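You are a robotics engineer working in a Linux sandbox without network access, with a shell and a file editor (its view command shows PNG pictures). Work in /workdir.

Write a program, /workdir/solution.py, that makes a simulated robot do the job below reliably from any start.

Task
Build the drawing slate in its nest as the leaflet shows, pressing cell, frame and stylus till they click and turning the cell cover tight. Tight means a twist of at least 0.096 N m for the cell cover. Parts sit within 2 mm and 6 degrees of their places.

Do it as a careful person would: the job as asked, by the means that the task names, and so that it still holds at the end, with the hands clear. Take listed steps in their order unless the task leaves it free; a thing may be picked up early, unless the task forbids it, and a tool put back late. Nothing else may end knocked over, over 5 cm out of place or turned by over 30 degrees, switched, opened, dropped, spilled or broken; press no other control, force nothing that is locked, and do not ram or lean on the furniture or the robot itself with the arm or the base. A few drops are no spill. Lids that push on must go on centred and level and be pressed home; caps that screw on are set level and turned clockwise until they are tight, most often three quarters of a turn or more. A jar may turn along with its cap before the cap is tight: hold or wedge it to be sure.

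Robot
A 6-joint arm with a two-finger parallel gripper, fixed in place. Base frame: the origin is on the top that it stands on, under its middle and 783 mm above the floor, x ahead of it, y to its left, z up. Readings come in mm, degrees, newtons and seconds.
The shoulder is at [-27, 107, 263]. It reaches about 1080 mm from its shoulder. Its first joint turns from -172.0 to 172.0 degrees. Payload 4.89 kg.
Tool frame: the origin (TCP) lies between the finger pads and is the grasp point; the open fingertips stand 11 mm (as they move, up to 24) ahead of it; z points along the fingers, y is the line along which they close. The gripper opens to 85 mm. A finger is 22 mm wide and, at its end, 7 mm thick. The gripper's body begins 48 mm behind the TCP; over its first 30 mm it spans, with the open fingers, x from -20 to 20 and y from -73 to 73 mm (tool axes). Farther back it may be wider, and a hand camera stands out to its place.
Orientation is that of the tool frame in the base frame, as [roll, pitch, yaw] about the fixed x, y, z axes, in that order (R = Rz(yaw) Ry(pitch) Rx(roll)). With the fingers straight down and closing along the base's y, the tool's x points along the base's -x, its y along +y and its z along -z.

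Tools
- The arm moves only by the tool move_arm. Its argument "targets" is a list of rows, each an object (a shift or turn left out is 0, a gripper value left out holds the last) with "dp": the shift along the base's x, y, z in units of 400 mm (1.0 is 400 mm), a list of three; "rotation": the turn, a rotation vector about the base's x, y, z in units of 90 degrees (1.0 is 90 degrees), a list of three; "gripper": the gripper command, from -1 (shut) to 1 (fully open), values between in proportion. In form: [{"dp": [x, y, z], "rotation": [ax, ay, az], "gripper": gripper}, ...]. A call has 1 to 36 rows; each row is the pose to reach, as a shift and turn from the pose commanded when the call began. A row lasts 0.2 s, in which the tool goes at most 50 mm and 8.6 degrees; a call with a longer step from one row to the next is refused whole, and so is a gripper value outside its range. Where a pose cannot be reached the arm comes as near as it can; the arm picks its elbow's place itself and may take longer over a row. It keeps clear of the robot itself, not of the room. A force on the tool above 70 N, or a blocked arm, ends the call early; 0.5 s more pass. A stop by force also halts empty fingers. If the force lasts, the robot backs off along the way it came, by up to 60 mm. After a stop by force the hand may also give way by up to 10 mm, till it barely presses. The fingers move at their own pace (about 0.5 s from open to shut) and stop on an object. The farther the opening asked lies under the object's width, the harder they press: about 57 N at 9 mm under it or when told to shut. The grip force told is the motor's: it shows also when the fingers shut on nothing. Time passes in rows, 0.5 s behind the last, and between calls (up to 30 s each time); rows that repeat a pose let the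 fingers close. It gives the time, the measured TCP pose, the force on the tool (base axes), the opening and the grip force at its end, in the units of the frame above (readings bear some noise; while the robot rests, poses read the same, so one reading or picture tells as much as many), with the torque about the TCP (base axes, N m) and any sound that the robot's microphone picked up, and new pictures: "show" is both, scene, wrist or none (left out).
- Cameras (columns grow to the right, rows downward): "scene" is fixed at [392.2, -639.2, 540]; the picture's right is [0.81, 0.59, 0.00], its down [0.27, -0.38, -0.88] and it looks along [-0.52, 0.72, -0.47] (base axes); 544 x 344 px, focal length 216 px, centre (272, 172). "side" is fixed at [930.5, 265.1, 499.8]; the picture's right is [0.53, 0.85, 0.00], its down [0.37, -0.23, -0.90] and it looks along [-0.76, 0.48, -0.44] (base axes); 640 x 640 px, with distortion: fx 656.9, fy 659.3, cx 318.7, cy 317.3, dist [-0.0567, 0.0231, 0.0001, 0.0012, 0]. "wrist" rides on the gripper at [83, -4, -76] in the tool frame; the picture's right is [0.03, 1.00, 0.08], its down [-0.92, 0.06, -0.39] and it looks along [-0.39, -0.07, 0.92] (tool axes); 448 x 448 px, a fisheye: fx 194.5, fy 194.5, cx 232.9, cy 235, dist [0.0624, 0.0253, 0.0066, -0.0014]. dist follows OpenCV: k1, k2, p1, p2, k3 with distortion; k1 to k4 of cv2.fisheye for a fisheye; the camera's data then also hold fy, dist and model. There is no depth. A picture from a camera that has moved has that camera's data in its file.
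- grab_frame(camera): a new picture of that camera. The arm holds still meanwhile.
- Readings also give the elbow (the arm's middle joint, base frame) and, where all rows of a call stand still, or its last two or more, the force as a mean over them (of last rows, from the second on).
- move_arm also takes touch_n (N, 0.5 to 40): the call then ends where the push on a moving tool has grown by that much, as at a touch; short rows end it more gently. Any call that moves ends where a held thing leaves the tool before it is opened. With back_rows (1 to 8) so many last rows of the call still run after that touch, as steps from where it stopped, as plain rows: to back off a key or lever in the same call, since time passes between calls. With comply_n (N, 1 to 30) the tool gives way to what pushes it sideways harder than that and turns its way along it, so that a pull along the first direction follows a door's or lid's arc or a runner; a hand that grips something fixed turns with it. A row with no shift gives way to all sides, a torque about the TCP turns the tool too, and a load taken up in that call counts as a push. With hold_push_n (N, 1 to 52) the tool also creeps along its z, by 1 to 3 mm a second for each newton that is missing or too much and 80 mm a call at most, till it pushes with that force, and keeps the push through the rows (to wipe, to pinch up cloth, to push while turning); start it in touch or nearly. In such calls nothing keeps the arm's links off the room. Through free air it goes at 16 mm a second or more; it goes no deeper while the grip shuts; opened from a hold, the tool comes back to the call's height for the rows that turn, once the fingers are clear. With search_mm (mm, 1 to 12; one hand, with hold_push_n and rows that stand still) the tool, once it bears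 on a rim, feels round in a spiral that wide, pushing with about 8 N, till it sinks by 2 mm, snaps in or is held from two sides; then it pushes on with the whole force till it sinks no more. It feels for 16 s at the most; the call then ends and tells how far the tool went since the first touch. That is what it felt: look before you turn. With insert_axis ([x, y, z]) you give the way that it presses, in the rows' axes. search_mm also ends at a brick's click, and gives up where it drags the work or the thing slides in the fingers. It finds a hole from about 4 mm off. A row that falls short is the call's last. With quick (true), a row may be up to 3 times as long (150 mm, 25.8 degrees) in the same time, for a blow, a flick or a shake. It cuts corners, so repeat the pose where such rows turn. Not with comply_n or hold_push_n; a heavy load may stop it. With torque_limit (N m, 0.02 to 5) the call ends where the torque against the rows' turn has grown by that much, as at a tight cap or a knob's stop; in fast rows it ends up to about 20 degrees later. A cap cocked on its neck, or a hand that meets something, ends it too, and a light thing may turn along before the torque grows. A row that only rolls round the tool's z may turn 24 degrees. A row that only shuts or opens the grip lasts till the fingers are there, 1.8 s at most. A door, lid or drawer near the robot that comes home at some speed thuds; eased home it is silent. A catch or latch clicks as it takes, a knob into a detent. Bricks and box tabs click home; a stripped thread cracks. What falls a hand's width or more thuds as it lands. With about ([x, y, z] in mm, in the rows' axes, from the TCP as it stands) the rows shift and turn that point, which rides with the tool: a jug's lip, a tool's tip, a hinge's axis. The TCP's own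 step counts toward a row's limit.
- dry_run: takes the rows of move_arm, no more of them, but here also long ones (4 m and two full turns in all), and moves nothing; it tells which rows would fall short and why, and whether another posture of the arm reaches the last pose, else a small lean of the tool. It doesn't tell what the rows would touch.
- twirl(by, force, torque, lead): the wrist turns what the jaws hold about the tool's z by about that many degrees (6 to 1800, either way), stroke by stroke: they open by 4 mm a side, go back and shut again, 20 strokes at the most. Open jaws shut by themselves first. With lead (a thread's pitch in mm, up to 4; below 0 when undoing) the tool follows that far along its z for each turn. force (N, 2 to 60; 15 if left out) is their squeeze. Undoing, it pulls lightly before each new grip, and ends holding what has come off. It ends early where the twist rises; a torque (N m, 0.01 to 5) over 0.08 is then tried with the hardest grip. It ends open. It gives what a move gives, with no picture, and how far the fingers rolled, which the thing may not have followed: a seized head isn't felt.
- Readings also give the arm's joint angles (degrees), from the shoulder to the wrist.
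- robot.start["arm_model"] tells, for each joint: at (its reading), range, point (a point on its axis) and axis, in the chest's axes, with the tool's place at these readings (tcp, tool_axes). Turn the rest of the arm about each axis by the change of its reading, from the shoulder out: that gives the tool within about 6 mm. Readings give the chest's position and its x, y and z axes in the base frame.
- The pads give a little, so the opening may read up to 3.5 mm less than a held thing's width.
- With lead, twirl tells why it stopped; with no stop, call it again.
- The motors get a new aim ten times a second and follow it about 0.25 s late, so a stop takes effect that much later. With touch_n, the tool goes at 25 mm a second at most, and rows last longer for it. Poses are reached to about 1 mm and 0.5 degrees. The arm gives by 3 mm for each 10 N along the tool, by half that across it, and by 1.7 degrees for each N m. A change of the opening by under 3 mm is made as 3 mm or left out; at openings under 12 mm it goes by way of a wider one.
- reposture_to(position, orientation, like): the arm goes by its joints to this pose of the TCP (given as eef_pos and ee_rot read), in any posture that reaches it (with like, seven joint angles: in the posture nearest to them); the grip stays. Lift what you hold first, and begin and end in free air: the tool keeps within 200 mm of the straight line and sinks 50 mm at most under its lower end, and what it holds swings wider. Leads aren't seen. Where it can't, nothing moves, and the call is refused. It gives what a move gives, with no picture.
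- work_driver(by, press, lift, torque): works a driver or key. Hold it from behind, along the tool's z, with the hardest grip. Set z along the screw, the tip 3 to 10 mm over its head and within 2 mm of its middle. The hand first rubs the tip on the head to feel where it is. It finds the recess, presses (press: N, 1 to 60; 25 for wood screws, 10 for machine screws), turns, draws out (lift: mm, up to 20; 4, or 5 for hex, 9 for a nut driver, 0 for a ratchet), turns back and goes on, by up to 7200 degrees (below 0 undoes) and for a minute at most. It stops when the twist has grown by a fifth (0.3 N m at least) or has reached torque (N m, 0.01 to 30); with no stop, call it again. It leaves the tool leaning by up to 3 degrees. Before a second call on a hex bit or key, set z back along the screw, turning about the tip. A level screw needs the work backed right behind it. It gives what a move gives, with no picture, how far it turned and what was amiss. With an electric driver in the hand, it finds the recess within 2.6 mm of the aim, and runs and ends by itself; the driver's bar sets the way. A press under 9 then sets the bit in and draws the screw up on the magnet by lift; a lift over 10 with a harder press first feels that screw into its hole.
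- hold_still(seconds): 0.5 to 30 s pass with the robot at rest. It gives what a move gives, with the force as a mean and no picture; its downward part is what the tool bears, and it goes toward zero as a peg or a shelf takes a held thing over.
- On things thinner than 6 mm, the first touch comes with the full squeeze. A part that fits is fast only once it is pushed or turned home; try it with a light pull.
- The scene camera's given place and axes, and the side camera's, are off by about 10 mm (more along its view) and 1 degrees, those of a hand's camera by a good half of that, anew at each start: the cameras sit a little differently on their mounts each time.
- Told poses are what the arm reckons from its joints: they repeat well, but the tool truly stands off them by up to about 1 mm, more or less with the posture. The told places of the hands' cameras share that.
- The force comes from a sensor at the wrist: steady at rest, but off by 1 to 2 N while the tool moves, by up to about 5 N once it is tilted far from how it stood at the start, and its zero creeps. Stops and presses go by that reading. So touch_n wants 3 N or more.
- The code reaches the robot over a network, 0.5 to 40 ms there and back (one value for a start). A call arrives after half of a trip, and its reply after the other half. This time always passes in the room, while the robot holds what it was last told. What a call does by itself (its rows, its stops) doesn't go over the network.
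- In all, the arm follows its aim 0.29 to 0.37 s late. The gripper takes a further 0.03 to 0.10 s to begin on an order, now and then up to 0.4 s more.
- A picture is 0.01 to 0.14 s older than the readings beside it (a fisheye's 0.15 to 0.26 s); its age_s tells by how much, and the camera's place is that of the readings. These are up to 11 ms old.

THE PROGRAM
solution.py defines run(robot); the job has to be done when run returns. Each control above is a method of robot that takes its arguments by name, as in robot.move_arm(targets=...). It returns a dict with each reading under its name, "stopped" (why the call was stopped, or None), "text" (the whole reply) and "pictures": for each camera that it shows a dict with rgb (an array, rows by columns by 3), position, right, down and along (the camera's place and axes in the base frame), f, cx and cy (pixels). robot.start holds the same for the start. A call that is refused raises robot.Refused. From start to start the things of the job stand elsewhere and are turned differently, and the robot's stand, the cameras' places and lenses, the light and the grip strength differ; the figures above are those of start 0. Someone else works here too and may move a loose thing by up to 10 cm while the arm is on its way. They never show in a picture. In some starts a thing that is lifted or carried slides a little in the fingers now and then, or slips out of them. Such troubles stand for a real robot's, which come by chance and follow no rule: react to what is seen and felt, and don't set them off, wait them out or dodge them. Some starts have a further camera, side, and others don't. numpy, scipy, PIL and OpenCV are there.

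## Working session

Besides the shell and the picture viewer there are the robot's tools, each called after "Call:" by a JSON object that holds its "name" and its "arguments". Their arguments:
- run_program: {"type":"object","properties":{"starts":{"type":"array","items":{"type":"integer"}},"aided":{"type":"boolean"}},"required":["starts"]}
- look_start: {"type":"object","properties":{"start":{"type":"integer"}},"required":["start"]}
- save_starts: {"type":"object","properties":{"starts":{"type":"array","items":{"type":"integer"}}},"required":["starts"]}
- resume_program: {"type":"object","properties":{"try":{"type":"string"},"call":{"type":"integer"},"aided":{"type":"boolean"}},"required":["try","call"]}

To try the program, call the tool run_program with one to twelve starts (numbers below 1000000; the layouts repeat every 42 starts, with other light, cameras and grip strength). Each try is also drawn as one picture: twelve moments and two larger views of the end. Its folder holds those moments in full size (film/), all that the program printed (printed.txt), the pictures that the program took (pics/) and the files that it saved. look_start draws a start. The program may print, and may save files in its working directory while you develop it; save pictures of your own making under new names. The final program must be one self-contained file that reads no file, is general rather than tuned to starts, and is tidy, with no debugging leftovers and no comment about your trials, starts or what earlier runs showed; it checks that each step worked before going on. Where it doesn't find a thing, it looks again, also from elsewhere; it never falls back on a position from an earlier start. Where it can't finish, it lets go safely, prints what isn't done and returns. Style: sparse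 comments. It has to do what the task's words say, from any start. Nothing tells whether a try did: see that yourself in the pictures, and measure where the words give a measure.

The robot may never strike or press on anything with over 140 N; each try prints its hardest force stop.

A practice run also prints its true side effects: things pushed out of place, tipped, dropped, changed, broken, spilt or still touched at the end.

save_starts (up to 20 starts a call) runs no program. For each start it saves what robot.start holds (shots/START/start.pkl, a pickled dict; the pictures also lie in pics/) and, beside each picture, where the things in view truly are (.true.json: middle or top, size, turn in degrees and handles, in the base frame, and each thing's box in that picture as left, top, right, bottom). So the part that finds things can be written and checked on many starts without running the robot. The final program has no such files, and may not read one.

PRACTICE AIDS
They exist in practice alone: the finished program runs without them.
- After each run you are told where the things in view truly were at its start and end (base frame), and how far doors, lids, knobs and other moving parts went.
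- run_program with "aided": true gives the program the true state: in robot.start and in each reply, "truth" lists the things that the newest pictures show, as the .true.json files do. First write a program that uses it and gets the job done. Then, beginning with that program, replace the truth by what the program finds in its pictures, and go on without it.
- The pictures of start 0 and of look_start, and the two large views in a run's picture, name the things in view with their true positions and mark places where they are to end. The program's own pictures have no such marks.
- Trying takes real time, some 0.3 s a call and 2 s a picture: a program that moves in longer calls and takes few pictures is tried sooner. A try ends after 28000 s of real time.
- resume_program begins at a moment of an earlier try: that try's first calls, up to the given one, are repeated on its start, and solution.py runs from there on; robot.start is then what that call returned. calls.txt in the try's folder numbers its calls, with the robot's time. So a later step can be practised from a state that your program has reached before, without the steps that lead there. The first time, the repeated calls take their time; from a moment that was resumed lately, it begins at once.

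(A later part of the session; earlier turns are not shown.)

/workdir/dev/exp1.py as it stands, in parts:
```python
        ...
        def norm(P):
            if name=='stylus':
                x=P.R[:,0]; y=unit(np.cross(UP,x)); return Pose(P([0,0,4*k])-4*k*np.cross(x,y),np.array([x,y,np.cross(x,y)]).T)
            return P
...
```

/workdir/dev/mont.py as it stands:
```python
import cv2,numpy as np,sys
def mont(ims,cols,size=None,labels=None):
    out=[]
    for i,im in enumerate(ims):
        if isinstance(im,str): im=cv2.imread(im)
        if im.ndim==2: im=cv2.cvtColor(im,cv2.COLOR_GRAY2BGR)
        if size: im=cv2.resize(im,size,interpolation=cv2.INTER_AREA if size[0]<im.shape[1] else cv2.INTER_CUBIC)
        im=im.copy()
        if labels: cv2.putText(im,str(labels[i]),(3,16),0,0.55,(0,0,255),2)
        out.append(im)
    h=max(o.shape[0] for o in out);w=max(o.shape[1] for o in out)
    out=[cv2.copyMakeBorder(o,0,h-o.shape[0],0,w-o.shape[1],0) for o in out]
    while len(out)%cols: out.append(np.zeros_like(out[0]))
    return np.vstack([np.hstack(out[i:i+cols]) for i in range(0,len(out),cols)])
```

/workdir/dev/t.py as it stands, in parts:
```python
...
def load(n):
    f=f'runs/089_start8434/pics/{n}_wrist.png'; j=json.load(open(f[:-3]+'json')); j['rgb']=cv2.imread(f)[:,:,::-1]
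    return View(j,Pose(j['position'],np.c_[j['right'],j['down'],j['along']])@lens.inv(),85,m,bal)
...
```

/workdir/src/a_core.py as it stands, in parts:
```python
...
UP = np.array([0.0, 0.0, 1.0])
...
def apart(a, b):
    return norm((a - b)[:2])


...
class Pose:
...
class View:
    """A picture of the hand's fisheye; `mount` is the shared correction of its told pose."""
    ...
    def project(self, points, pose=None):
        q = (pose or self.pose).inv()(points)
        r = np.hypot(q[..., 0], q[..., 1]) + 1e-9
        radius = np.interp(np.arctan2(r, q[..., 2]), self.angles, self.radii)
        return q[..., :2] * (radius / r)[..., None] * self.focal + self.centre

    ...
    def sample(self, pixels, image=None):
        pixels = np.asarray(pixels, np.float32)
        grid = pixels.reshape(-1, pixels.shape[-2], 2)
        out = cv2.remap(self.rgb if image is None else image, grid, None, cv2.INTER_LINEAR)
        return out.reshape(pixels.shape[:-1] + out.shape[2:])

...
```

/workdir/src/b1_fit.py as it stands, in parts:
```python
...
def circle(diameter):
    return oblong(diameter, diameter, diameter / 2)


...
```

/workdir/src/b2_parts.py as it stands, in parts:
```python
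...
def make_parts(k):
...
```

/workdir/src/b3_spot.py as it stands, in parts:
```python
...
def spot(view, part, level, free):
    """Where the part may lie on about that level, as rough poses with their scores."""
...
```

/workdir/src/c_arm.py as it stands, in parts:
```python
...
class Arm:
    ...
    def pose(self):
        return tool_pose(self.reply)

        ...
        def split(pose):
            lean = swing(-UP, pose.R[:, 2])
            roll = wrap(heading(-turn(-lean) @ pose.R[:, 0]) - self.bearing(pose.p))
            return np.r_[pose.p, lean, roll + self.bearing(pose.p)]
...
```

Call:
{"name": "run_program", "arguments": {"starts": [12601,12607,12610,12615,12617,12619,12625,12627,12629,12630,12634,12639], "aided": true}}

```text
start 12601: the program ran to its end; ended at 1017 s after 594 calls; force stops 0; side effects: none; picture: runs/101_start12601/film.png
truly, at the start (base frame, mm): round magnet middle [332.0, 836.0, 6.0], turned -132.0 degrees; round magnet middle [293.0, 744.0, 6.0], turned -123.0 degrees; slate circuit board middle [128.0, 551.0, 6.0], turned 83.0 degrees; erase key middle [246.0, 796.0, -3.0], turned -107.0 degrees; lock slider middle [228.0, 608.0, -2.0], turned -64.0 degrees; screen panel middle [110.0, 448.0, 6.0], turned -112.0 degrees; coin cell middle [260.0, 650.0, 5.0], turned 67.0 degrees; slate frame middle [50.0, 557.0, 7.0], turned -110.0 degrees; cell cover middle [353.0, 747.0, -3.0], turned 25.0 degrees; stylus middle [277.0, 500.0, -6.0], turned 49.0 degrees
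truly, at the end (base frame, mm): round magnet middle [149.0, 762.0, 3.0], turned 140.0 degrees; round magnet middle [140.0, 722.0, 3.0], turned -42.0 degrees; slate circuit board middle [160.0, 806.0, 7.0], turned 76.0 degrees; erase key middle [177.0, 802.0, 12.0], turned -149.0 degrees; lock slider middle [186.0, 765.0, 8.0], turned -104.0 degrees; screen panel middle [144.0, 742.0, 8.0], turned -104.0 degrees; coin cell middle [146.0, 810.0, 8.0], turned -32.0 degrees; slate frame middle [148.0, 758.0, 13.0], turned 77.0 degrees; cell cover middle [146.0, 810.0, 17.0], turned -38.0 degrees; stylus middle [111.0, 750.0, 18.0], turned 77.0 degrees; slate back middle [148.0, 758.0, 4.0], turned 77.0 degrees; small parts board middle [303.0, 769.0, -3.0], turned 71.0 degrees; slate parts board middle [82.0, 497.0, -1.0], turned 77.0 degrees; slate leaflet middle [216.0, 1079.0, 129.0], turned 77.0 degrees; battery middle [-159.0, 647.0, 0.0], turned -99.0 degrees; battery middle [-113.0, 973.0, 0.0], turned -108.0 degrees
Trying the screen again: it slipped out of the fingers.
Trying the screen again: the screen is not down on its seat.
troubles 2

start 12607: the program ran to its end; ended at 959 s after 531 calls; force stops 0; side effects: none; picture: runs/101_start12607/film.png
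truly, at the start (base frame, mm): round magnet middle [599.0, -423.0, 7.0], turned -36.0 degrees; round magnet middle [673.0, -486.0, 7.0], turned 155.0 degrees; slate circuit board middle [499.0, -339.0, 7.0], turned -41.0 degrees; erase key middle [524.0, -440.0, -2.0], turned -73.0 degrees; lock slider middle [642.0, -440.0, 6.0], turned 34.0 degrees; screen panel middle [405.0, -272.0, 7.0], turned 127.0 degrees; coin cell middle [745.0, -543.0, 6.0], turned -38.0 degrees; slate frame middle [587.0, -228.0, 6.0], turned 148.0 degrees; cell cover middle [644.0, -532.0, -1.0], turned 25.0 degrees; stylus middle [442.0, -124.0, 1.0], turned 166.0 degrees
truly, at the end (base frame, mm): round magnet middle [731.0, -358.0, 4.0], turned 32.0 degrees; round magnet middle [696.0, -336.0, 4.0], turned -148.0 degrees; slate circuit board middle [769.0, -383.0, 8.0], turned -34.0 degrees; erase key middle [760.0, -397.0, 14.0], turned -91.0 degrees; lock slider middle [721.0, -394.0, 10.0], turned -33.0 degrees; screen panel middle [713.0, -347.0, 10.0], turned 147.0 degrees; coin cell middle [777.0, -371.0, 9.0], turned -168.0 degrees; slate frame middle [727.0, -356.0, 15.0], turned -33.0 degrees; cell cover middle [777.0, -371.0, 19.0], turned 34.0 degrees; stylus middle [732.0, -318.0, 20.0], turned -33.0 degrees; slate back middle [727.0, -356.0, 6.0], turned -33.0 degrees; small parts board middle [690.0, -500.0, -2.0], turned -38.0 degrees; slate parts board middle [459.0, -271.0, 1.0], turned -32.0 degrees; slate leaflet middle [1007.0, -527.0, 135.0], turned -33.0 degrees; battery middle [724.0, -29.0, 2.0], turned 151.0 degrees; battery middle [1016.0, -181.0, 2.0], turned 142.0 degrees
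troubles 0

start 12610: the program ran to its end; ended at 1319 s after 755 calls; force stops 0; side effects: none; picture: runs/101_start12610/film.png
truly, at the start (base frame, mm): round magnet middle [770.0, -24.0, 7.0], turned -173.0 degrees; round magnet middle [873.0, -3.0, 7.0], turned -173.0 degrees; slate circuit board middle [648.0, 90.0, 5.0], turned -173.0 degrees; erase key middle [780.0, 39.0, -4.0], turned -14.0 degrees; lock slider middle [734.0, 79.0, -2.0], turned 4.0 degrees; screen panel middle [543.0, 60.0, 5.0], turned -171.0 degrees; coin cell middle [971.0, 12.0, 6.0], turned -10.0 degrees; slate frame middle [535.0, -22.0, 5.0], turned 0.0 degrees; cell cover middle [1010.0, 28.0, 3.0], turned -10.0 degrees; stylus middle [697.0, -73.0, -6.0], turned 2.0 degrees; front shell middle [582.0, 381.0, 1.0], turned 10.0 degrees; battery middle [627.0, 381.0, 0.0], turned -168.0 degrees; toy handle number two middle [624.0, 393.0, -3.0], turned -168.0 degrees; slate parts board middle [573.0, 101.0, -1.0], turned 15.0 degrees
truly, at the end (base frame, mm): round magnet middle [805.0, 130.0, 2.0], turned -112.0 degrees; round magnet middle [845.0, 135.0, 2.0], turned -168.0 degrees; slate circuit board middle [890.0, 141.0, 6.0], turned 7.0 degrees; erase key middle [892.0, 125.0, 12.0], turned 40.0 degrees; lock slider middle [860.0, 102.0, 8.0], turned 7.0 degrees; screen panel middle [825.0, 133.0, 8.0], turned -173.0 degrees; coin cell middle [888.0, 156.0, 7.0], turned -70.0 degrees; slate frame middle [841.0, 135.0, 12.0], turned 8.0 degrees; cell cover middle [888.0, 155.0, 17.0], turned -75.0 degrees; stylus middle [820.0, 166.0, 18.0], turned 8.0 degrees; slate back middle [841.0, 135.0, 4.0], turned 8.0 degrees; small parts board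 middle [893.0, 0.0, -3.0], turned 10.0 degrees; slate leaflet middle [1164.0, 188.0, 124.0], turned 6.0 degrees; slate parts board middle [573.0, 101.0, -1.0], turned 15.0 degrees; battery middle [627.0, 381.0, 0.0], turned -168.0 degrees; battery middle [948.0, 455.0, 0.0], turned -177.0 degrees
Trying the key again: something is in the way beside the key.
Trying the key again: the frame was not gripped.
Trying the key again: the frame was not gripped.
troubles 3

start 12615: the program ran to its end; ended at 1139 s after 662 calls; force stops 0; side effects: none; picture: runs/101_start12615/film.png
truly, at the start (base frame, mm): round magnet middle [945.0, 41.0, 7.0], turned -142.0 degrees; round magnet middle [859.0, -16.0, 7.0], turned 58.0 degrees; slate circuit board middle [625.0, -56.0, 8.0], turned 7.0 degrees; erase key middle [1004.0, 36.0, -2.0], turned -5.0 degrees; lock slider middle [806.0, 41.0, -1.0], turned -169.0 degrees; screen panel middle [530.0, -114.0, 7.0], turned 17.0 degrees; coin cell middle [770.0, -74.0, 6.0], turned -113.0 degrees; slate frame middle [493.0, 3.0, 12.0], turned 114.0 degrees; cell cover middle [967.0, 70.0, 5.0], turned 86.0 degrees; stylus middle [714.0, -60.0, -4.0], turned -43.0 degrees; slate back middle [747.0, 99.0, 6.0], turned 31.0 degrees; slate parts board middle [548.0, -62.0, 1.0], turned 28.0 degrees; small parts board middle [879.0, 1.0, -2.0], turned 35.0 degrees; battery middle [453.0, 243.0, 1.0], turned -145.0 degrees; toy handle number two middle [447.0, 252.0, -2.0], turned -145.0 degrees; front shell middle [411.0, 226.0, 2.0], turned 33.0 degrees
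truly, at the end (base frame, mm): round magnet middle [750.0, 101.0, 5.0], turned -98.0 degrees; round magnet middle [713.0, 78.0, 5.0], turned 122.0 degrees; slate circuit board middle [792.0, 125.0, 9.0], turned 31.0 degrees; erase key middle [801.0, 110.0, 14.0], turned 26.0 degrees; lock slider middle [779.0, 74.0, 10.0], turned -150.0 degrees; screen panel middle [731.0, 89.0, 10.0], turned 31.0 degrees; coin cell middle [784.0, 139.0, 10.0], turned -83.0 degrees; slate frame middle [747.0, 98.0, 15.0], turned 31.0 degrees; cell cover middle [784.0, 138.0, 20.0], turned -39.0 degrees; stylus middle [713.0, 120.0, 21.0], turned 30.0 degrees; slate back middle [747.0, 98.0, 6.0], turned 31.0 degrees; small parts board middle [879.0, 1.0, -2.0], turned 35.0 degrees; slate parts board middle [548.0, -62.0, 1.0], turned 28.0 degrees; slate leaflet middle [1025.0, 272.0, 125.0], turned 31.0 degrees; battery middle [453.0, 243.0, 1.0], turned -145.0 degrees; battery middle [720.0, 436.0, 1.0], turned -154.0 degrees
Trying the magnet again: it slipped out of the fingers.
Trying the magnet again: the magnet was not gripped.
troubles 2

start 12617: the program ran to its end; ended at 1126 s after 622 calls; force stops 0; side effects: none; picture: runs/101_start12617/film.png
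truly, at the start (base frame, mm): round magnet middle [872.0, -218.0, 9.0], turned -39.0 degrees; round magnet middle [982.0, -231.0, 9.0], turned -12.0 degrees; slate circuit board middle [629.0, -80.0, 8.0], turned -4.0 degrees; erase key middle [853.0, -161.0, -1.0], turned -112.0 degrees; lock slider middle [875.0, 37.0, 1.0], turned -176.0 degrees; screen panel middle [513.0, -81.0, 8.0], turned -31.0 degrees; coin cell middle [775.0, -210.0, 8.0], turned 158.0 degrees; slate frame middle [587.0, 44.0, 7.0], turned -90.0 degrees; cell cover middle [1042.0, -223.0, 5.0], turned 139.0 degrees; stylus middle [449.0, 0.0, 2.0], turned -163.0 degrees; slate parts board middle [562.0, -46.0, 1.0], turned -3.0 degrees
truly, at the end (base frame, mm): round magnet middle [847.0, -49.0, 5.0], turned 17.0 degrees; round magnet middle [803.0, -45.0, 5.0], turned 10.0 degrees; slate circuit board middle [895.0, -54.0, 9.0], turned -6.0 degrees; erase key middle [893.0, -72.0, 15.0], turned -150.0 degrees; lock slider middle [855.0, -88.0, 11.0], turned 174.0 degrees; screen panel middle [825.0, -47.0, 11.0], turned -6.0 degrees; coin cell middle [896.0, -39.0, 10.0], turned 159.0 degrees; slate frame middle [843.0, -49.0, 16.0], turned -6.0 degrees; cell cover middle [896.0, -39.0, 21.0], turned 75.0 degrees; stylus middle [829.0, -11.0, 21.0], turned -6.0 degrees; slate back middle [843.0, -49.0, 7.0], turned -6.0 degrees; small parts board middle [903.0, -220.0, -1.0], turned -6.0 degrees; slate parts board middle [562.0, -46.0, 1.0], turned -3.0 degrees; slate leaflet middle [1170.0, -73.0, 128.0], turned -6.0 degrees; battery middle [691.0, 240.0, 2.0], turned 178.0 degrees; front shell middle [978.0, 254.0, 3.0], turned -13.0 degrees
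Trying the frame again: it slipped out of the fingers.
Trying the frame again: the frame is off its seat.
troubles 2

start 12619: the program ran to its end; ended at 1063 s after 594 calls; force stops 0; side effects: none; picture: runs/101_start12619/film.png
truly, at the start (base frame, mm): round magnet middle [159.0, 744.0, 11.0], turned -81.0 degrees; round magnet middle [167.0, 845.0, 11.0], turned -85.0 degrees; slate circuit board middle [86.0, 620.0, 10.0], turned -104.0 degrees; erase key middle [172.0, 900.0, 7.0], turned 1.0 degrees; lock slider middle [219.0, 843.0, 3.0], turned 17.0 degrees; screen panel middle [57.0, 518.0, 10.0], turned 91.0 degrees; coin cell middle [192.0, 943.0, 10.0], turned 91.0 degrees; slate frame middle [7.0, 646.0, 12.0], turned 101.0 degrees; cell cover middle [119.0, 890.0, 1.0], turned -21.0 degrees; stylus middle [-9.0, 403.0, -2.0], turned -28.0 degrees; front shell middle [-282.0, 636.0, 5.0], turned 84.0 degrees; battery middle [-270.0, 680.0, 5.0], turned -94.0 degrees; toy handle number two middle [-281.0, 680.0, 1.0], turned -94.0 degrees; slate parts board middle [38.0, 564.0, 3.0], turned 76.0 degrees
truly, at the end (base frame, mm): round magnet middle [25.0, 824.0, 7.0], turned -1.0 degrees; round magnet middle [20.0, 783.0, 7.0], turned -1.0 degrees; slate circuit board middle [32.0, 870.0, 11.0], turned 82.0 degrees; erase key middle [49.0, 867.0, 16.0], turned -126.0 degrees; lock slider middle [62.0, 830.0, 13.0], turned 82.0 degrees; screen panel middle [23.0, 804.0, 13.0], turned 82.0 degrees; coin cell middle [18.0, 871.0, 12.0], turned -114.0 degrees; slate frame middle [25.0, 820.0, 17.0], turned 82.0 degrees; cell cover middle [17.0, 872.0, 22.0], turned -155.0 degrees; stylus middle [-11.0, 808.0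, 22.0], turned 82.0 degrees; slate back middle [25.0, 820.0, 8.0], turned 82.0 degrees; small parts board middle [177.0, 871.0, 2.0], turned 80.0 degrees; slate parts board middle [38.0, 564.0, 3.0], turned 76.0 degrees; slate leaflet middle [62.0, 1146.0, 131.0], turned 82.0 degrees; battery middle [-270.0, 680.0, 5.0], turned -94.0 degrees; battery middle [-255.0, 1009.0, 5.0], turned -103.0 degrees
troubles 0

start 12625: the program ran to its end; ended at 1002 s after 595 calls; force stops 0; side effects: none; picture: runs/101_start12625/film.png
truly, at the start (base frame, mm): round magnet middle [929.0, 275.0, 12.0], turned -129.0 degrees; round magnet middle [866.0, 204.0, 12.0], turned 27.0 degrees; slate circuit board middle [598.0, 90.0, 12.0], turned 33.0 degrees; erase key middle [817.0, 273.0, 3.0], turned -79.0 degrees; lock slider middle [702.0, -13.0, 5.0], turned -23.0 degrees; screen panel middle [524.0, 13.0, 12.0], turned -108.0 degrees; coin cell middle [789.0, 135.0, 11.0], turned -113.0 degrees; slate frame middle [428.0, 80.0, 14.0], turned 47.0 degrees; cell cover middle [733.0, 151.0, 3.0], turned 109.0 degrees; stylus middle [668.0, -5.0, 1.0], turned 37.0 degrees; slate parts board middle [534.0, 64.0, 5.0], turned 47.0 degrees
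truly, at the end (base frame, mm): round magnet middle [684.0, 240.0, 9.0], turned 36.0 degrees; round magnet middle [713.0, 268.0, 9.0], turned 79.0 degrees; slate circuit board middle [746.0, 300.0, 13.0], turned 44.0 degrees; erase key middle [758.0, 288.0, 18.0], turned -13.0 degrees; lock slider middle [746.0, 250.0, 15.0], turned 44.0 degrees; screen panel middle [698.0, 255.0, 15.0], turned -136.0 degrees; coin cell middle [736.0, 310.0, 14.0], turned -78.0 degrees; slate frame middle [711.0, 266.0, 19.0], turned 44.0 degrees; cell cover middle [736.0, 310.0, 24.0], turned 125.0 degrees; stylus middle [675.0, 279.0, 24.0], turned 44.0 degrees; slate back middle [711.0, 266.0, 10.0], turned 44.0 degrees; small parts board middle [881.0, 220.0, 3.0], turned 44.0 degrees; slate parts board middle [534.0, 64.0, 5.0], turned 47.0 degrees; slate leaflet middle [930.0, 502.0, 124.0], turned 41.0 degrees; battery middle [392.0, 340.0, 7.0], turned -132.0 degrees; battery middle [608.0, 588.0, 7.0], turned -141.0 degrees
Trying the magnet again: it slipped out of the fingers.
troubles 1

start 12627: the program ran to its end; ended at 911 s after 511 calls; force stops 0; side effects: none; picture: runs/101_start12627/film.png
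truly, at the start (base frame, mm): round magnet middle [708.0, 53.0, 12.0], turned -138.0 degrees; round magnet middle [786.0, 106.0, 12.0], turned 37.0 degrees; slate circuit board middle [588.0, 5.0, 13.0], turned -111.0 degrees; erase key middle [784.0, 168.0, 2.0], turned -61.0 degrees; lock slider middle [691.0, 89.0, 5.0], turned 42.0 degrees; screen panel middle [493.0, -66.0, 13.0], turned 48.0 degrees; coin cell middle [862.0, 163.0, 11.0], turned 52.0 degrees; slate frame middle [459.0, 115.0, 10.0], turned -43.0 degrees; cell cover middle [922.0, 138.0, 3.0], turned -72.0 degrees; stylus middle [528.0, -149.0, 6.0], turned -142.0 degrees; battery middle [345.0, 269.0, 6.0], turned -134.0 degrees; toy handle number two middle [337.0, 277.0, 2.0], turned -134.0 degrees; battery lead middle [306.0, 279.0, 12.0]; front shell middle [308.0, 244.0, 6.0], turned 44.0 degrees; slate back middle [662.0, 188.0, 11.0], turned 42.0 degrees; front shell middle [527.0, 492.0, 6.0], turned 35.0 degrees
truly, at the end (base frame, mm): round magnet middle [665.0, 190.0, 9.0], turned -62.0 degrees; round magnet middle [631.0, 160.0, 9.0], turned 105.0 degrees; slate circuit board middle [703.0, 225.0, 14.0], turned 41.0 degrees; erase key middle [715.0, 211.0, 20.0], turned -116.0 degrees; lock slider middle [701.0, 169.0, 16.0], turned 42.0 degrees; screen panel middle [648.0, 174.0, 16.0], turned 42.0 degrees; coin cell middle [692.0, 237.0, 15.0], turned 58.0 degrees; slate frame middle [662.0, 187.0, 21.0], turned 42.0 degrees; cell cover middle [692.0, 237.0, 26.0], turned -117.0 degrees; stylus middle [622.0, 203.0, 27.0], turned 42.0 degrees; slate back middle [662.0, 187.0, 11.0], turned 42.0 degrees; small parts board middle [804.0, 120.0, 2.0], turned 37.0 degrees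; slate parts board middle [506.0, -6.0, 5.0], turned 38.0 degrees; slate leaflet middle [901.0, 400.0, 123.0], turned 41.0 degrees; battery middle [345.0, 269.0, 6.0], turned -134.0 degrees; toy handle number two middle [337.0, 277.0, 2.0], turned -134.0 degrees
troubles 0

start 12629: the program ran to its end; ended at 1096 s after 622 calls; force stops 0; side effects: none; picture: runs/101_start12629/film.png
truly, at the start (base frame, mm): round magnet middle [752.0, -38.0, 5.0], turned 10.0 degrees; round magnet middle [850.0, -29.0, 5.0], turned -3.0 degrees; slate circuit board middle [620.0, 39.0, 8.0], turned 166.0 degrees; erase key middle [1010.0, -68.0, -3.0], turned 153.0 degrees; lock slider middle [890.0, 14.0, 0.0], turned 130.0 degrees; screen panel middle [503.0, 34.0, 7.0], turned 36.0 degrees; coin cell middle [952.0, -31.0, 4.0], turned 165.0 degrees; slate frame middle [549.0, 163.0, 11.0], turned 13.0 degrees; cell cover middle [855.0, -85.0, -2.0], turned 156.0 degrees; stylus middle [659.0, 32.0, 1.0], turned 79.0 degrees; front shell middle [584.0, 383.0, 1.0], turned 4.0 degrees; battery middle [629.0, 378.0, 1.0], turned -174.0 degrees; toy handle number two middle [628.0, 390.0, -3.0], turned -174.0 degrees; slate parts board middle [544.0, 72.0, 0.0], turned 5.0 degrees
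truly, at the end (base frame, mm): round magnet middle [821.0, 111.0, 4.0], turned 86.0 degrees; round magnet middle [775.0, 110.0, 4.0], turned 63.0 degrees; slate circuit board middle [872.0, 112.0, 9.0], turned 2.0 degrees; erase key middle [873.0, 93.0, 15.0], turned 155.0 degrees; lock slider middle [835.0, 72.0, 11.0], turned -178.0 degrees; screen panel middle [798.0, 110.0, 11.0], turned 2.0 degrees; coin cell middle [872.0, 129.0, 10.0], turned 6.0 degrees; slate frame middle [817.0, 111.0, 16.0], turned 2.0 degrees; cell cover middle [872.0, 129.0, 21.0], turned -11.0 degrees; stylus middle [796.0, 149.0, 22.0], turned 2.0 degrees; slate back middle [817.0, 111.0, 6.0], turned 2.0 degrees; small parts board middle [875.0, -31.0, -3.0], turned 2.0 degrees; slate leaflet middle [1140.0, 140.0, 122.0], turned 0.0 degrees; slate parts board middle [544.0, 72.0, 0.0], turned 5.0 degrees; battery middle [956.0, 417.0, 1.0], turned 177.0 degrees; front shell middle [913.0, 428.0, 1.0], turned -5.0 degrees
troubles 0

start 12630: the program ran to its end; ended at 1045 s after 568 calls; force stops 0; side effects: none; picture: runs/101_start12630/film.png
truly, at the start (base frame, mm): round magnet middle [820.0, -60.0, 12.0], turned 1.0 degrees; round magnet middle [1011.0, -55.0, 12.0], turned -13.0 degrees; slate circuit board middle [644.0, 20.0, 11.0], turned 1.0 degrees; erase key middle [961.0, -61.0, 8.0], turned -38.0 degrees; lock slider middle [884.0, 1.0, 4.0], turned -156.0 degrees; screen panel middle [535.0, 3.0, 11.0], turned 7.0 degrees; coin cell middle [912.0, -62.0, 11.0], turned 12.0 degrees; slate frame middle [672.0, 160.0, 6.0], turned 103.0 degrees; cell cover middle [942.0, -118.0, 2.0], turned -109.0 degrees; stylus middle [625.0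, -123.0, 0.0], turned 168.0 degrees
truly, at the end (base frame, mm): round magnet middle [853.0, 71.0, 8.0], turned 0.0 degrees; round magnet middle [811.0, 70.0, 8.0], turned -23.0 degrees; slate circuit board middle [899.0, 73.0, 12.0], turned 3.0 degrees; erase key middle [900.0, 56.0, 18.0], turned -58.0 degrees; lock slider middle [866.0, 36.0, 14.0], turned -177.0 degrees; screen panel middle [832.0, 70.0, 14.0], turned 3.0 degrees; coin cell middle [898.0, 88.0, 13.0], turned 33.0 degrees; slate frame middle [849.0, 71.0, 18.0], turned 3.0 degrees; cell cover middle [898.0, 88.0, 23.0], turned -139.0 degrees; stylus middle [830.0, 105.0, 24.0], turned 3.0 degrees; slate back middle [849.0, 71.0, 10.0], turned 3.0 degrees; small parts board middle [938.0, -59.0, 3.0], turned 1.0 degrees; slate leaflet middle [1143.0, 102.0, 119.0], turned 6.0 degrees; slate parts board middle [573.0, 44.0, 4.0], turned 5.0 degrees; battery middle [981.0, 382.0, 6.0], turned 178.0 degrees; front shell middle [937.0, 391.0, 6.0], turned -4.0 degrees
troubles 0

start 12634: the program ran to its end; ended at 967 s after 569 calls; force stops 0; side effects: none; picture: runs/101_start12634/film.png
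truly, at the start (base frame, mm): round magnet middle [517.0, -534.0, 10.0], turned -46.0 degrees; round magnet middle [584.0, -596.0, 10.0], turned 137.0 degrees; slate circuit board middle [430.0, -347.0, 10.0], turned 138.0 degrees; erase key middle [675.0, -543.0, 0.0], turned -175.0 degrees; lock slider middle [520.0, -560.0, 9.0], turned 175.0 degrees; screen panel middle [345.0, -274.0, 10.0], turned 155.0 degrees; coin cell middle [658.0, -655.0, 9.0], turned 143.0 degrees; slate frame middle [426.0, -134.0, 7.0], turned -116.0 degrees; cell cover middle [542.0, -473.0, 1.0], turned -172.0 degrees; stylus middle [609.0, -231.0, -2.0], turned 150.0 degrees; slate parts board middle [404.0, -278.0, 3.0], turned -42.0 degrees; small parts board middle [605.0, -612.0, 1.0], turned -41.0 degrees; slate back middle [664.0, -436.0, 8.0], turned -41.0 degrees
truly, at the end (base frame, mm): round magnet middle [667.0, -439.0, 7.0], turned 3.0 degrees; round magnet middle [634.0, -411.0, 7.0], turned -175.0 degrees; slate circuit board middle [704.0, -471.0, 11.0], turned -41.0 degrees; erase key middle [692.0, -485.0, 17.0], turned 157.0 degrees; lock slider middle [652.0, -476.0, 13.0], turned 139.0 degrees; screen panel middle [651.0, -425.0, 13.0], turned 139.0 degrees; coin cell middle [714.0, -460.0, 12.0], turned -176.0 degrees; slate frame middle [664.0, -437.0, 18.0], turned -41.0 degrees; cell cover middle [714.0, -459.0, 22.0], turned -150.0 degrees; stylus middle [674.0, -398.0, 23.0], turned -40.0 degrees; slate back middle [664.0, -437.0, 8.0], turned -41.0 degrees; small parts board middle [605.0, -612.0, 1.0], turned -41.0 degrees; slate leaflet middle [926.0, -636.0, 126.0], turned -42.0 degrees; slate parts board middle [404.0, -278.0, 3.0], turned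 -42.0 degrees; battery middle [974.0, -302.0, 4.0], turned 134.0 degrees; front shell middle [950.0, -264.0, 4.0], turned -48.0 degrees
troubles 0

start 12639: the program ran to its end; ended at 1065 s after 600 calls; force stops 0; side effects: none; picture: runs/101_start12639/film.png
truly, at the start (base frame, mm): round magnet middle [741.0, 37.0, 9.0], turned 14.0 degrees; round magnet middle [831.0, 64.0, 9.0], turned 8.0 degrees; slate circuit board middle [629.0, 85.0, 11.0], turned -6.0 degrees; erase key middle [998.0, 49.0, 0.0], turned -54.0 degrees; lock slider middle [876.0, 159.0, 11.0], turned -53.0 degrees; screen panel middle [507.0, 83.0, 10.0], turned -175.0 degrees; coin cell middle [924.0, 87.0, 8.0], turned 6.0 degrees; slate frame middle [557.0, 240.0, 10.0], turned 118.0 degrees; cell cover middle [876.0, 68.0, 7.0], turned -173.0 degrees; stylus middle [487.0, -16.0, 4.0], turned 169.0 degrees; slate parts board middle [555.0, 118.0, 3.0], turned 3.0 degrees
truly, at the end (base frame, mm): round magnet middle [785.0, 210.0, 7.0], turned 53.0 degrees; round magnet middle [740.0, 203.0, 7.0], turned 97.0 degrees; slate circuit board middle [836.0, 218.0, 12.0], turned 10.0 degrees; erase key middle [839.0, 200.0, 18.0], turned -41.0 degrees; lock slider middle [804.0, 172.0, 14.0], turned -171.0 degrees; screen panel middle [763.0, 206.0, 14.0], turned -171.0 degrees; coin cell middle [833.0, 234.0, 13.0], turned 40.0 degrees; slate frame middle [781.0, 209.0, 19.0], turned 9.0 degrees; cell cover middle [833.0, 234.0, 24.0], turned -163.0 degrees; stylus middle [756.0, 244.0, 24.0], turned 9.0 degrees; slate back middle [781.0, 209.0, 9.0], turned 9.0 degrees; small parts board middle [855.0, 65.0, 0.0], turned 14.0 degrees; slate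 parts board middle [555.0, 118.0, 3.0], turned 3.0 degrees; slate leaflet middle [1104.0, 271.0, 130.0], turned 8.0 degrees; battery middle [561.0, 451.0, 4.0], turned -167.0 degrees; battery middle [880.0, 532.0, 4.0], turned -176.0 degrees
troubles 0
```

```bash
cd /workdir; cat > dev/stir.py <<'EOF'
import glob,pickle,sys
for f in sorted(glob.glob(f'runs/{sys.argv[1]}*/log.txt')):
    T=[l.split() for l in open(f)]; L=pickle.load(open(f[:-3]+'pkl','rb'))['L']
    def g(i,n,step):
        for j in range(i,i+40*step,step):
            for t in (L[j]['truth'] or []) if 0<=j<len(L) else []:
                if t['name']==n: return t
    out=[]
    for w in T:
        if len(w)>3 and w[2]=='beside':
            i=int(w[1][1:]); a,b=g(i,'erase key',-1),g(i+1,'erase key',1)
            out.append('side %.0f room %.0f stir %s'%(float(w[3]),float(w[4]),a and b and (b['yaw']-a['yaw']+180)%360-180))
    H=[' '.join(w[3:5]) for w in T if len(w)>3 and w[2]=='HEIGHT' and w[3] in('key','slider')]
    print(f.split('/')[1],*out,H,'end tilts',[t['tilt'] for t in L[-1]['truth'] or [] if t['name'] in('erase key','lock slider','cell cover','slate frame','screen panel')])
EOF
python dev/stir.py 101; grep -n -A9 -B3 "in the way beside the key" runs/101_start12610/log.txt | cut -c1-170; grep -E "choose|grip|touched|TROUBLE" runs/101_start12610/log.txt | sed -n '/beside the key/,+12p' | cut -c1-150
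```

```text
101_start12601 side 0 room 7 stir 0.0 ['slider -0.03', 'key -0.09', 'slider 0.17', 'key 0.17'] end tilts [0, 0, 0, 0, 0]
101_start12607 side 0 room 1 stir 1.0 ['slider -0.05', 'key -0.64', 'slider -0.23', 'key -0.30'] end tilts [0, 0, 0, 0, 0]
101_start12610 side 0 room 21 stir 1.0 ['slider -0.09', 'key -0.20', 'slider -0.17', 'key -0.30'] end tilts [0, 0, 0, 0, 0]
101_start12615 side 0 room 12 stir 1.0 ['slider -0.10', 'key -0.40', 'slider 0.09', 'key -0.20'] end tilts [0, 0, 0, 0, 0]
101_start12617 side 0 room 40 stir 4.0 ['slider -0.19', 'key -0.17', 'slider -0.11', 'key -0.33'] end tilts [0, 0, 0, 0, 0]
101_start12619 side 0 room 10 stir -2.0 ['slider -0.08', 'key -0.07', 'slider -0.20', 'key -0.05'] end tilts [0, 0, 0, 0, 0]
101_start12625 side 0 room 13 stir 0.0 ['slider -0.08', 'key -0.25', 'slider -0.16', 'key -0.09'] end tilts [0, 0, 0, 0, 0]
101_start12627 side 0 room 8 stir -9.0 ['slider 0.16', 'key 0.13', 'slider 0.14', 'key 0.09'] end tilts [0, 0, 0, 0, 0]
101_start12629 side 0 room 7 stir 0.0 ['slider 0.05', 'key -0.20', 'slider 0.15', 'key -0.12'] end tilts [0, 0, 0, 0, 0]
101_start12630 side 0 room -0 stir 9.0 ['slider -0.24', 'key -0.36', 'slider -0.20', 'key -0.38'] end tilts [0, 0, 0, 0, 0]
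101_start12634 side 0 room 4 stir 1.0 ['slider 0.40', 'key -0.05', 'slider 0.20', 'key 0.09'] end tilts [0, 0, 0, 0, 0]
101_start12639 side 0 room 3 stir 0.0 ['slider -0.18', 'key 0.09', 'slider 0.10', 'key -0.05'] end tilts [0, 0, 0, 0, 0]
68-  548 #76 choose 136.21 12.97 [-6.88 -3.97 28.52] lean 24.00 yaw -120.13
69-  557 #77 pre [-0. -0.02 0.08] [0.42 0.78 0.75 0.27] | err [-253.66 -97.62 4.03] 0.00 tilt 0
70-  562 #77 touched 4.06
71:  562 #77 TROUBLE key something is in the way beside the key
72-  575 #80 inspect key [-337.67 -152.48 -1.86] 33.76 36.83 [0.34 0.73 0.75] False | err [-254.71 -98.35 3.57] -0.00 tilt 0
73-  584 #83 inspect frame [-384.69 -123.13 -10.63] -8.10 16.81 [0.27 0.28 0.27] False | err [ 0.52 1.62 -8.03] -0.17 tilt 3
74-  591 #86 inspect frame [-386.55 -119.63 -8.1 ] -9.65 27.73 [0.09 0.21] False | err [-1.44 3.76 -5.93] -1.73 tilt 3
75-  627 #96 inspect frame [-388.48 -122.14 -10.92] -7.99 16.90 [0.22 0.25] False | err [-3.33 2.07 -8.32] -0.07 tilt 3
76-  661 #105 inspect frame [-386.09 -122.55 -10.73] -8.03 16.43 [0.24 0.25] False | err [-0.93 2.04 -8.12] -0.11 tilt 3
77-  670 #108 inspect frame [-385.69 -122.26 -11.81] -8.14 19.82 [0.19 0.3 0.26] False | err [-0.56 2.05 -9.3 ] -0.22 tilt 3
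78-  670 #108 choose 18.93 19.36 [-5.56 32.78 25.87] lean 0.00 yaw 11.86
79-  674 #109 pre [ 1.04 -0.09 0.21] [0.25 0.28 0.23 0.27] | err [ 0.42 2. -9.08] -0.25 tilt 3
80-  680 #110 grip [-0.47 -0. -0.54] -2.66 0.50 | hand [ -3.89 -27.72 -12.17] 179 tilt 3
  562 #77 TROUBLE key something is in the way beside the key
  670 #108 choose 18.93 19.36 [-5.56 32.78 25.87] lean 0.00 yaw 11.86
  680 #110 grip [-0.47 -0. -0.54] -2.66 0.50 | hand [ -3.89 -27.72 -12.17] 179 tilt 3
  680 #110 TROUBLE key the frame was not gripped
  704 #116 choose 20.94 19.36 [-25.93 32.78 25.87] lean 0.00 yaw 11.25
  716 #118 grip [-0.13 -0. -1.02] -3.46 0.60 | hand [-23.5 -27.81 -11.75] 178 tilt 4
  716 #118 TROUBLE key the frame was not gripped
  740 #124 choose 19.40 19.36 [-5.56 32.78 25.87] lean 0.00 yaw 9.17
  751 #126 grip [ 0.32 -0. 0.1 ] -0.46 21.00 | hand [ -5.53 -32.36 -13.27] 180 tilt 3
  776 #132 choose 1.69 12.97 [ 0. 0. 26.76] lean 0.00 yaw 44.87
  790 #134 grip [-0.03 0. 0.47] -0.27 16.70 | hand [-0.25 -0.41 -3.85] 167 tilt 1
  846 #141 choose 2.69 53.71 [ 0. 0. 18.46] lean 0.00 yaw 0.00
  865 #143 grip [0.36 0. 0.56] 0.29 19.80 | hand [-0.5 -0.74 -4.65] 0 tilt 0
```

```bash
cd /workdir && grep -E "inspect key" runs/101_start12610/log.txt | cut -c1-150; grep -E "inspect frame" runs/101_start12610/log.txt | tail -4 | cut -c1-150; cat dev/ov.py | head -12; python - <<'EOF'
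import pickle
d=pickle.load(open('/workdir/runs/101_start12610/log.pkl','rb'))
print([(i,s['name'],s['views']) for i,s in enumerate(d['S']) if s['name']=='key'])
last=None
for i,l in enumerate(d['L']):
    for t in l['truth'] or []:
        if t['name']=='erase key' and t['centre']!=last and i<133: last=t['centre']; print(i,last)
EOF
```

```text
  493 #63 inspect key [-308.55 -134.05 -1.42] 172.60 0.00 [0.34 0.25] True | err [-226.4 -78.95 5.89] -165.48 tilt 0
  503 #66 inspect key [-276.42 -141.12 7.9 ] -46.89 43.88 [0.39 0.57 0.7 ] False | err [-195.8 -78.15 12.96] 0.00 tilt 0
  548 #76 inspect key [-336.45 -151.94 -1.41] 75.62 37.61 [0.42 0.8 0.74] False | err [-253.65 -97.63 3.96] 0.00 tilt 0
  575 #80 inspect key [-337.67 -152.48 -1.86] 33.76 36.83 [0.34 0.73 0.75] False | err [-254.71 -98.35 3.57] -0.00 tilt 0
  693 #113 inspect key [-335.93 -144.11 -1.4 ] 92.69 40.08 [0.5 0.74 0.77] False | err [-255.63 -94.08 3.84] 0.00 tilt 0
  729 #121 inspect key [-337.53 -139.33 -1.34] 91.06 40.04 [0.47 0.73 0.73] False | err [-257.76 -89.8 3.91] 0.00 tilt 0
  776 #132 inspect key [-73.52 -86.92 -6.74] -53.67 0.00 [0.57 0.73] False | err [-0.11 0.14 0.33] -0.00 tilt 0
  823 #138 inspect key [ 48.43 -15.54 6.68] 81.49 8.72 [0.67 0.74] False | err [-0.48 0.09 -2.01] -0.00 tilt 0
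  740 #124 inspect frame [-384.82 -112.46 -10.74] -10.83 16.63 [0.27 0.27 0.31] False | err [ 0.82 1.21 -8.11] 0.09 tilt 3
  920 #150 inspect frame [-383.9 53.5 1.78] 8.64 6.47 [0.8 0.73] False | err [ 0.43 0.24 -0.03] 0.56 tilt 7
  967 #156 inspect frame [-0.11 0.6 10.57] 0.17 0.39 [0.73 0.76] False | err [-0.5 -0.13 0.19] 0.10 tilt 0
  993 #158 inspect frame [-0.01 0.29 9.62] 0.16 0.14 [0.77 0.73] False | err [-0.33 0.61 1.24] 0.08 tilt 0
# python dev/ov.py RUN:i RUN:i ... overlay of logged sightings (i = last view index)
from geo import *
ims=[]
for a in sys.argv[1:]:
    run,i=a.split(':'); V,S,k=runlog(run); d=pickle.load(open(f'runs/{run}/log.pkl','rb'))
    s=[s for s in d['S'] if s['views'][-1]==int(i)][0]; P=Pose(s['p'],s['R'])
    part=min(make_parts(k)[s['name']].postures(),key=lambda p:abs(p.size-s['size']).sum())
    for j in s['views'][-2:]: ims.append(over(V[j],part.shape.at(P.p,P.R),P(UP*part.size[2]*.5),part.size[0]*1.2+25,360,r=.6))
while len(ims)>4 and len(ims)%4: ims.append(ims[0]*0)
cv2.imwrite('v/a.png',np.vstack([np.hstack(ims[i:i+4]) for i in range(0,len(ims),4)]))
[(18, 'key', [62, 63]), (19, 'key', [64, 65, 66]), (22, 'key', [74, 75, 76]), (23, 'key', [74, 75, 76, 77]), (24, 'key', [78, 79, 80]), (31, 'key', [111, 112, 113]), (34, 'key', [119, 120, 121]), (37, 'key', [131, 132]), (38, 'key', [131, 132, 133]), (39, 'key', [137, 138])]
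0 [780.0, 39.0, -4.0]
```

```bash
cd /workdir && python dev/ov.py 101_start12610:76 && python - <<'EOF'
import pickle,cv2,numpy as np
d=pickle.load(open('/workdir/runs/101_start12610/log.pkl','rb'))
a=cv2.imread('/workdir/v/a.png')
ims=[cv2.resize(np.ascontiguousarray(np.asarray(d['L'][i]['pic']['rgb'])[:,:,::-1]),(360,360)) for i in (74,131)]
cv2.imwrite('/workdir/v/a.png',np.hstack([a]+ims)); print(d['L'][74]['balance'])
EOF
sed -n 1,58p src/b3_spot.py
```

```text
[1.039801  1.0588236 0.9153153]
# ---------------------------------------------------------------- spotting parts

def sweep(plan, shape, yaws):
    """How well a shape's upper edges match at each place of a plan, and at which yaw."""
    smooth = cv2.GaussianBlur(plan.rgb if shape.tone.any() else plan.rgb @ VIVID, (0, 0), 0.7)
    slopes = np.stack([cv2.Sobel(smooth, -1, *order, scale=0.25) for order in ((1, 0), (0, 1))])
    size = np.sqrt((slopes ** 2).sum((0, 3))) + 10
    tones, kinds, counts = np.unique(shape.tone, axis=0, return_inverse=True, return_counts=True)
    maps, scores, pad, n = {}, [], int(60 / plan.step), len(size)
    for yaw in yaws:
        sums = np.zeros((len(tones), n, n), np.float32)
        for (point, _, *faces), kind in zip(shape.edges @ turn([0, 0, yaw]).T, kinds.ravel()):
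            way, tone = round(heading(sum(faces)) / 15) % 24, np.float32(unit(tones[kind]))
            if (way, kind) not in maps:
                across, along = np.tensordot(np.float32(turn([0, 0, 180 - 15 * way])[:2, :2]), slopes, 1)
                step = (across @ tone if tone.any() else norm(across, axis=-1)) - 0.7 * norm(along, axis=-1)
                maps[way, kind] = np.pad(np.maximum(-0.2, step / size) * plan.clear / np.float32(counts[kind]), pad)
            column, row = np.int32(np.round(point[:2] / plan.step)) + pad
            sums[kind] += maps[way, kind][row:row + n, column:column + n]
        scores.append(np.sqrt(np.maximum(sums, 0)).mean(0) ** 2)
    return np.max(scores, 0), np.array(yaws)[np.argmax(scores, 0)]


def spot(view, part, level, free):
    """Where the part may lie on about that level, as rough poses with their scores."""
    shape = part.shape.only(lambda x, y, z: part.shape.shown(1e4 * UP)[0])
    top = part.size[2] * 0.7 if part.colour else shape.edges[:, 0, 2].mean()
    height = view.pose.p[2] - level - top
    plan = Plan(view, Pose([*view.pose.p[:2], level + top]), 2.2 * height, height / 160)
    plan.clear &= free(part, view.pose.p, plan.points)
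    results = []
    if part.colour:
        mask = cv2.medianBlur(np.uint8(part.colour(plan.rgb)), 3)
        for operation in (cv2.MORPH_CLOSE, cv2.MORPH_OPEN):
            mask = cv2.morphologyEx(mask, operation, disc(1.9 / plan.step))
        area = part.size[0] * part.size[1]
        for blob in blobs(plan, mask > 0, area / 8, area * 4):
            miss = min(abs(np.log(np.sort(p.size[:2]) / (blob.width, blob.length))).sum() for p in part.postures())
            results.append((np.exp(-0.7 * miss), Pose(blob.p - top * UP, turn([0, 0, blob.yaw]))))
        return sorted(results, key=lambda result: -result[0])

    def share(mask, size):
        return cv2.blur(np.float32(mask), (int(size / plan.step) | 1,) * 2)
    scores, yaws = sweep(plan, shape.only(lambda x, y, z: np.arange(len(x)) % (len(x) // 90 + 1) == 0), part.yaws)
    if part.name == "board":
        scores *= share(is_green(plan.rgb), 28) > 0.15
    elif part.name == "key":
        scores *= share(is_orange(plan.rgb), 8) > 0.85
    else:
        scores *= share(is_grey(plan.rgb), part.size[1] * 0.6) > 0.85
        scores *= (part.name == "cover") | (share(is_yellow(plan.rgb), 30) < 0.35)
    for _ in range(4):
        _, score, _, cell = cv2.minMaxLoc(scores)
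        results.append((score, Pose(plan.place(cell) - top * UP, turn([0, 0, yaws[cell[::-1]]]))))
        cv2.circle(scores, cell, int(12 / plan.step), 0, -1)
    return [result for result in results if result[0] > part.fair / 2]
```

View /workdir/v/a.png

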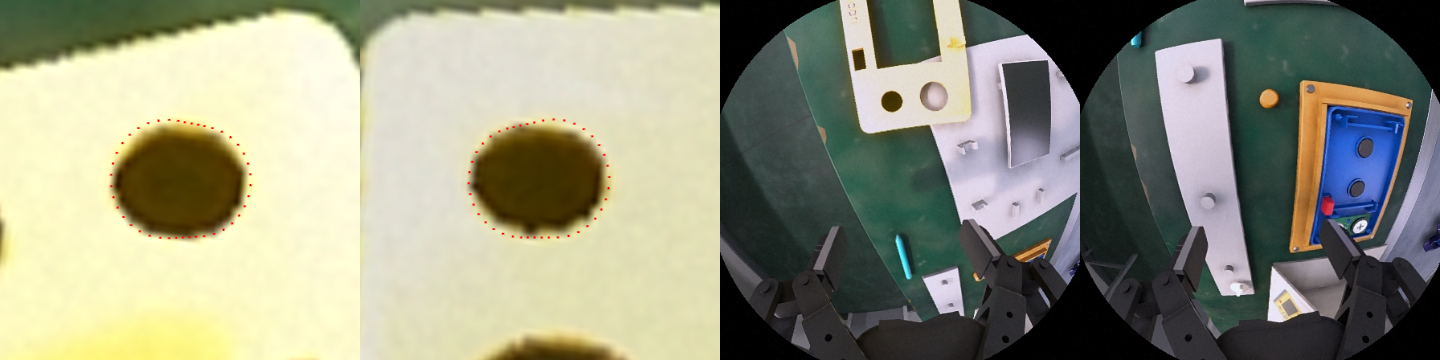

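```bash
cd /workdir && grep -n -A7 "^def tinted" src/*.py && cat > dev/t.py <<'EOF'
from lib import *
good=[];bad=[]
for f in sorted(glob.glob('runs/*/log.pkl')):
    r=f.split('/')[1]
    if int(r[:3])<40: continue
    d=pickle.load(open(f,'rb'))
    if not isinstance(d,dict) or not d['L']: continue
    m=Pose(*d['L'][-1]['mount'])
    for s in d['S']:
        if s['name']!='key' or s['tag']!='inspect' or s['views'][0]>=len(d['L']): continue
        l=d['L'][s['views'][0]]; T=[t for t in l['truth'] or [] if t['name']=='erase key']
        if not T: continue
        v=View(l['pic'],Pose(l['p'],l['R']),l['gap'],m,l.get('balance',1)); P=Pose(s['p'],s['R']); c=P(UP*s['size'][2]/2)
        pts=c+np.c_[circle(20)*.4,np.full(len(circle(20)),3)]
        red=np.median(v.sample(v.project(pts))[:,0])
        (good if norm(c-T[0]['centre'])<6 else bad).append((int(red),r))
good.sort(); bad.sort(); print(len(good),good[:8]); print(len(bad),[b[0] for b in bad])
EOF
python dev/t.py
```

```text
src/a_core.py:183:def tinted(rgb, hue, spread, saturation, value=40):
src/a_core.py-184-    hsv = cv2.cvtColor(np.float32(rgb).reshape(1, -1, 3), cv2.COLOR_RGB2HSV).reshape(rgb.shape)
src/a_core.py-185-    return (abs(wrap(hsv[..., 0] - hue)) < spread) & (hsv[..., 1] > saturation) & (hsv[..., 2] > value)
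src/a_core.py-186-
src/a_core.py-187-
src/a_core.py-188-def white_balance(view):
src/a_core.py-189-    colours = view.rgb[view.clear > 0]
src/a_core.py-190-    greys = colours[(colours.min(1) > np.maximum(110, 0.72 * colours.max(1))) & (colours.max(1) < 245)]
192 [(161, '048_start57'), (181, '064_start63'), (184, '049_start81'), (189, '064_start101'), (192, '049_start83'), (195, '047_start66'), (196, '049_start83'), (196, '064_start63')]
41 [61, 61, 66, 67, 67, 68, 70, 76, 80, 82, 98, 98, 111, 114, 117, 121, 122, 167, 185, 207, 217, 224, 224, 226, 231, 234, 239, 241, 241, 245, 248, 250, 251, 252, 254, 262, 263, 266, 266, 269, 273]
```

```bash
cd /workdir && sed -i "s/s\['name'\]!='key'/s['name']!='slider'/; s/'erase key'/'lock slider'/; s/circle(20)\*.4/circle(20)*.2/" dev/t.py && python dev/t.py && cat > dev/t.py <<'EOF'
from lib import *
import lib
res={}
for f in sorted(glob.glob('runs/101*/log.pkl')+glob.glob('runs/064*/log.pkl')+glob.glob('runs/04[89]*/log.pkl')):
    d=pickle.load(open(f,'rb')); m=Pose(*d['L'][-1]['mount']); p,R,k=d['L'][0]['S']; parts=make_parts(k)
    for name,full in (('key','erase key'),('slider','lock slider')):
        first=[s for s in d['S'] if s['name']==name][:1]
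        for i in list(range(8,15))+[s['views'][0] for s in first]:
            l=d['L'][i]; T=[t for t in l['truth'] or [] if t['name']==full]
            if not T: continue
            v=View(l['pic'],Pose(l['p'],l['R']),l['gap'],m,l.get('balance',1)); sc=[]
            for floor in (0,100):
                c=parts[name].colour; part=replace(parts[name],colour=lambda rgb: c(rgb)&(rgb.max(-1)>floor))
                sc.append(max([s for s,q in spot(v,part,p[2],lambda a,b,pts: np.ones(pts.shape[:-1],bool)) if apart(q.p,np.array(T[0]['centre']))<14],default=0))
            if max(sc)>0: res.setdefault(name,[]).append(sc)
for n,r in res.items():
    r=np.array(r); print(n,len(r),r.mean(0),(r>.5).mean(0),'worst drops',np.sort(r[:,1]-r[:,0])[:4])
EOF
python dev/t.py
```

```text
189 [(150, '048_start57'), (155, '064_start101'), (160, '048_start57'), (162, '040_start48'), (169, '048_start57'), (172, '047_start86'), (180, '048_start54'), (181, '048_start57')]
1 [248]
key 154 [0.74 0.8 ] [0.95 0.99] worst drops [-0.77 -0.07 -0.07 -0.06]
slider 186 [0.8  0.81] [0.99 0.99] worst drops [-0.22 -0.14 -0.13 -0.12]
```

```bash
cd /workdir && python - <<'EOF'
s=open('dev/t.py').read()
s=s.replace("            if max(sc)>0:","            if sc[0]-sc[1]>.2: print(f,name,i,sc,v.sample(v.project(np.array([T[0]['centre']])+3*UP)),apart(v.pose.p,np.array(T[0]['centre'])))\n            if max(sc)>0:")
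open('dev/t.py','w').write(s)
EOF
python dev/t.py
```

```text
runs/064_start63/log.pkl key 63 [np.float64(0.7658540599150497), 0] [[196.23 168.   113.02]] 5.1182626479956586
runs/101_start12627/log.pkl slider 8 [np.float64(0.7529483506811353), np.float64(0.5316814018090801)] [[229.54 127.57 138.87]] 126.37576074329989
key 154 [0.74 0.8 ] [0.95 0.99] worst drops [-0.77 -0.07 -0.07 -0.06]
slider 186 [0.8  0.81] [0.99 0.99] worst drops [-0.22 -0.14 -0.13 -0.12]
```

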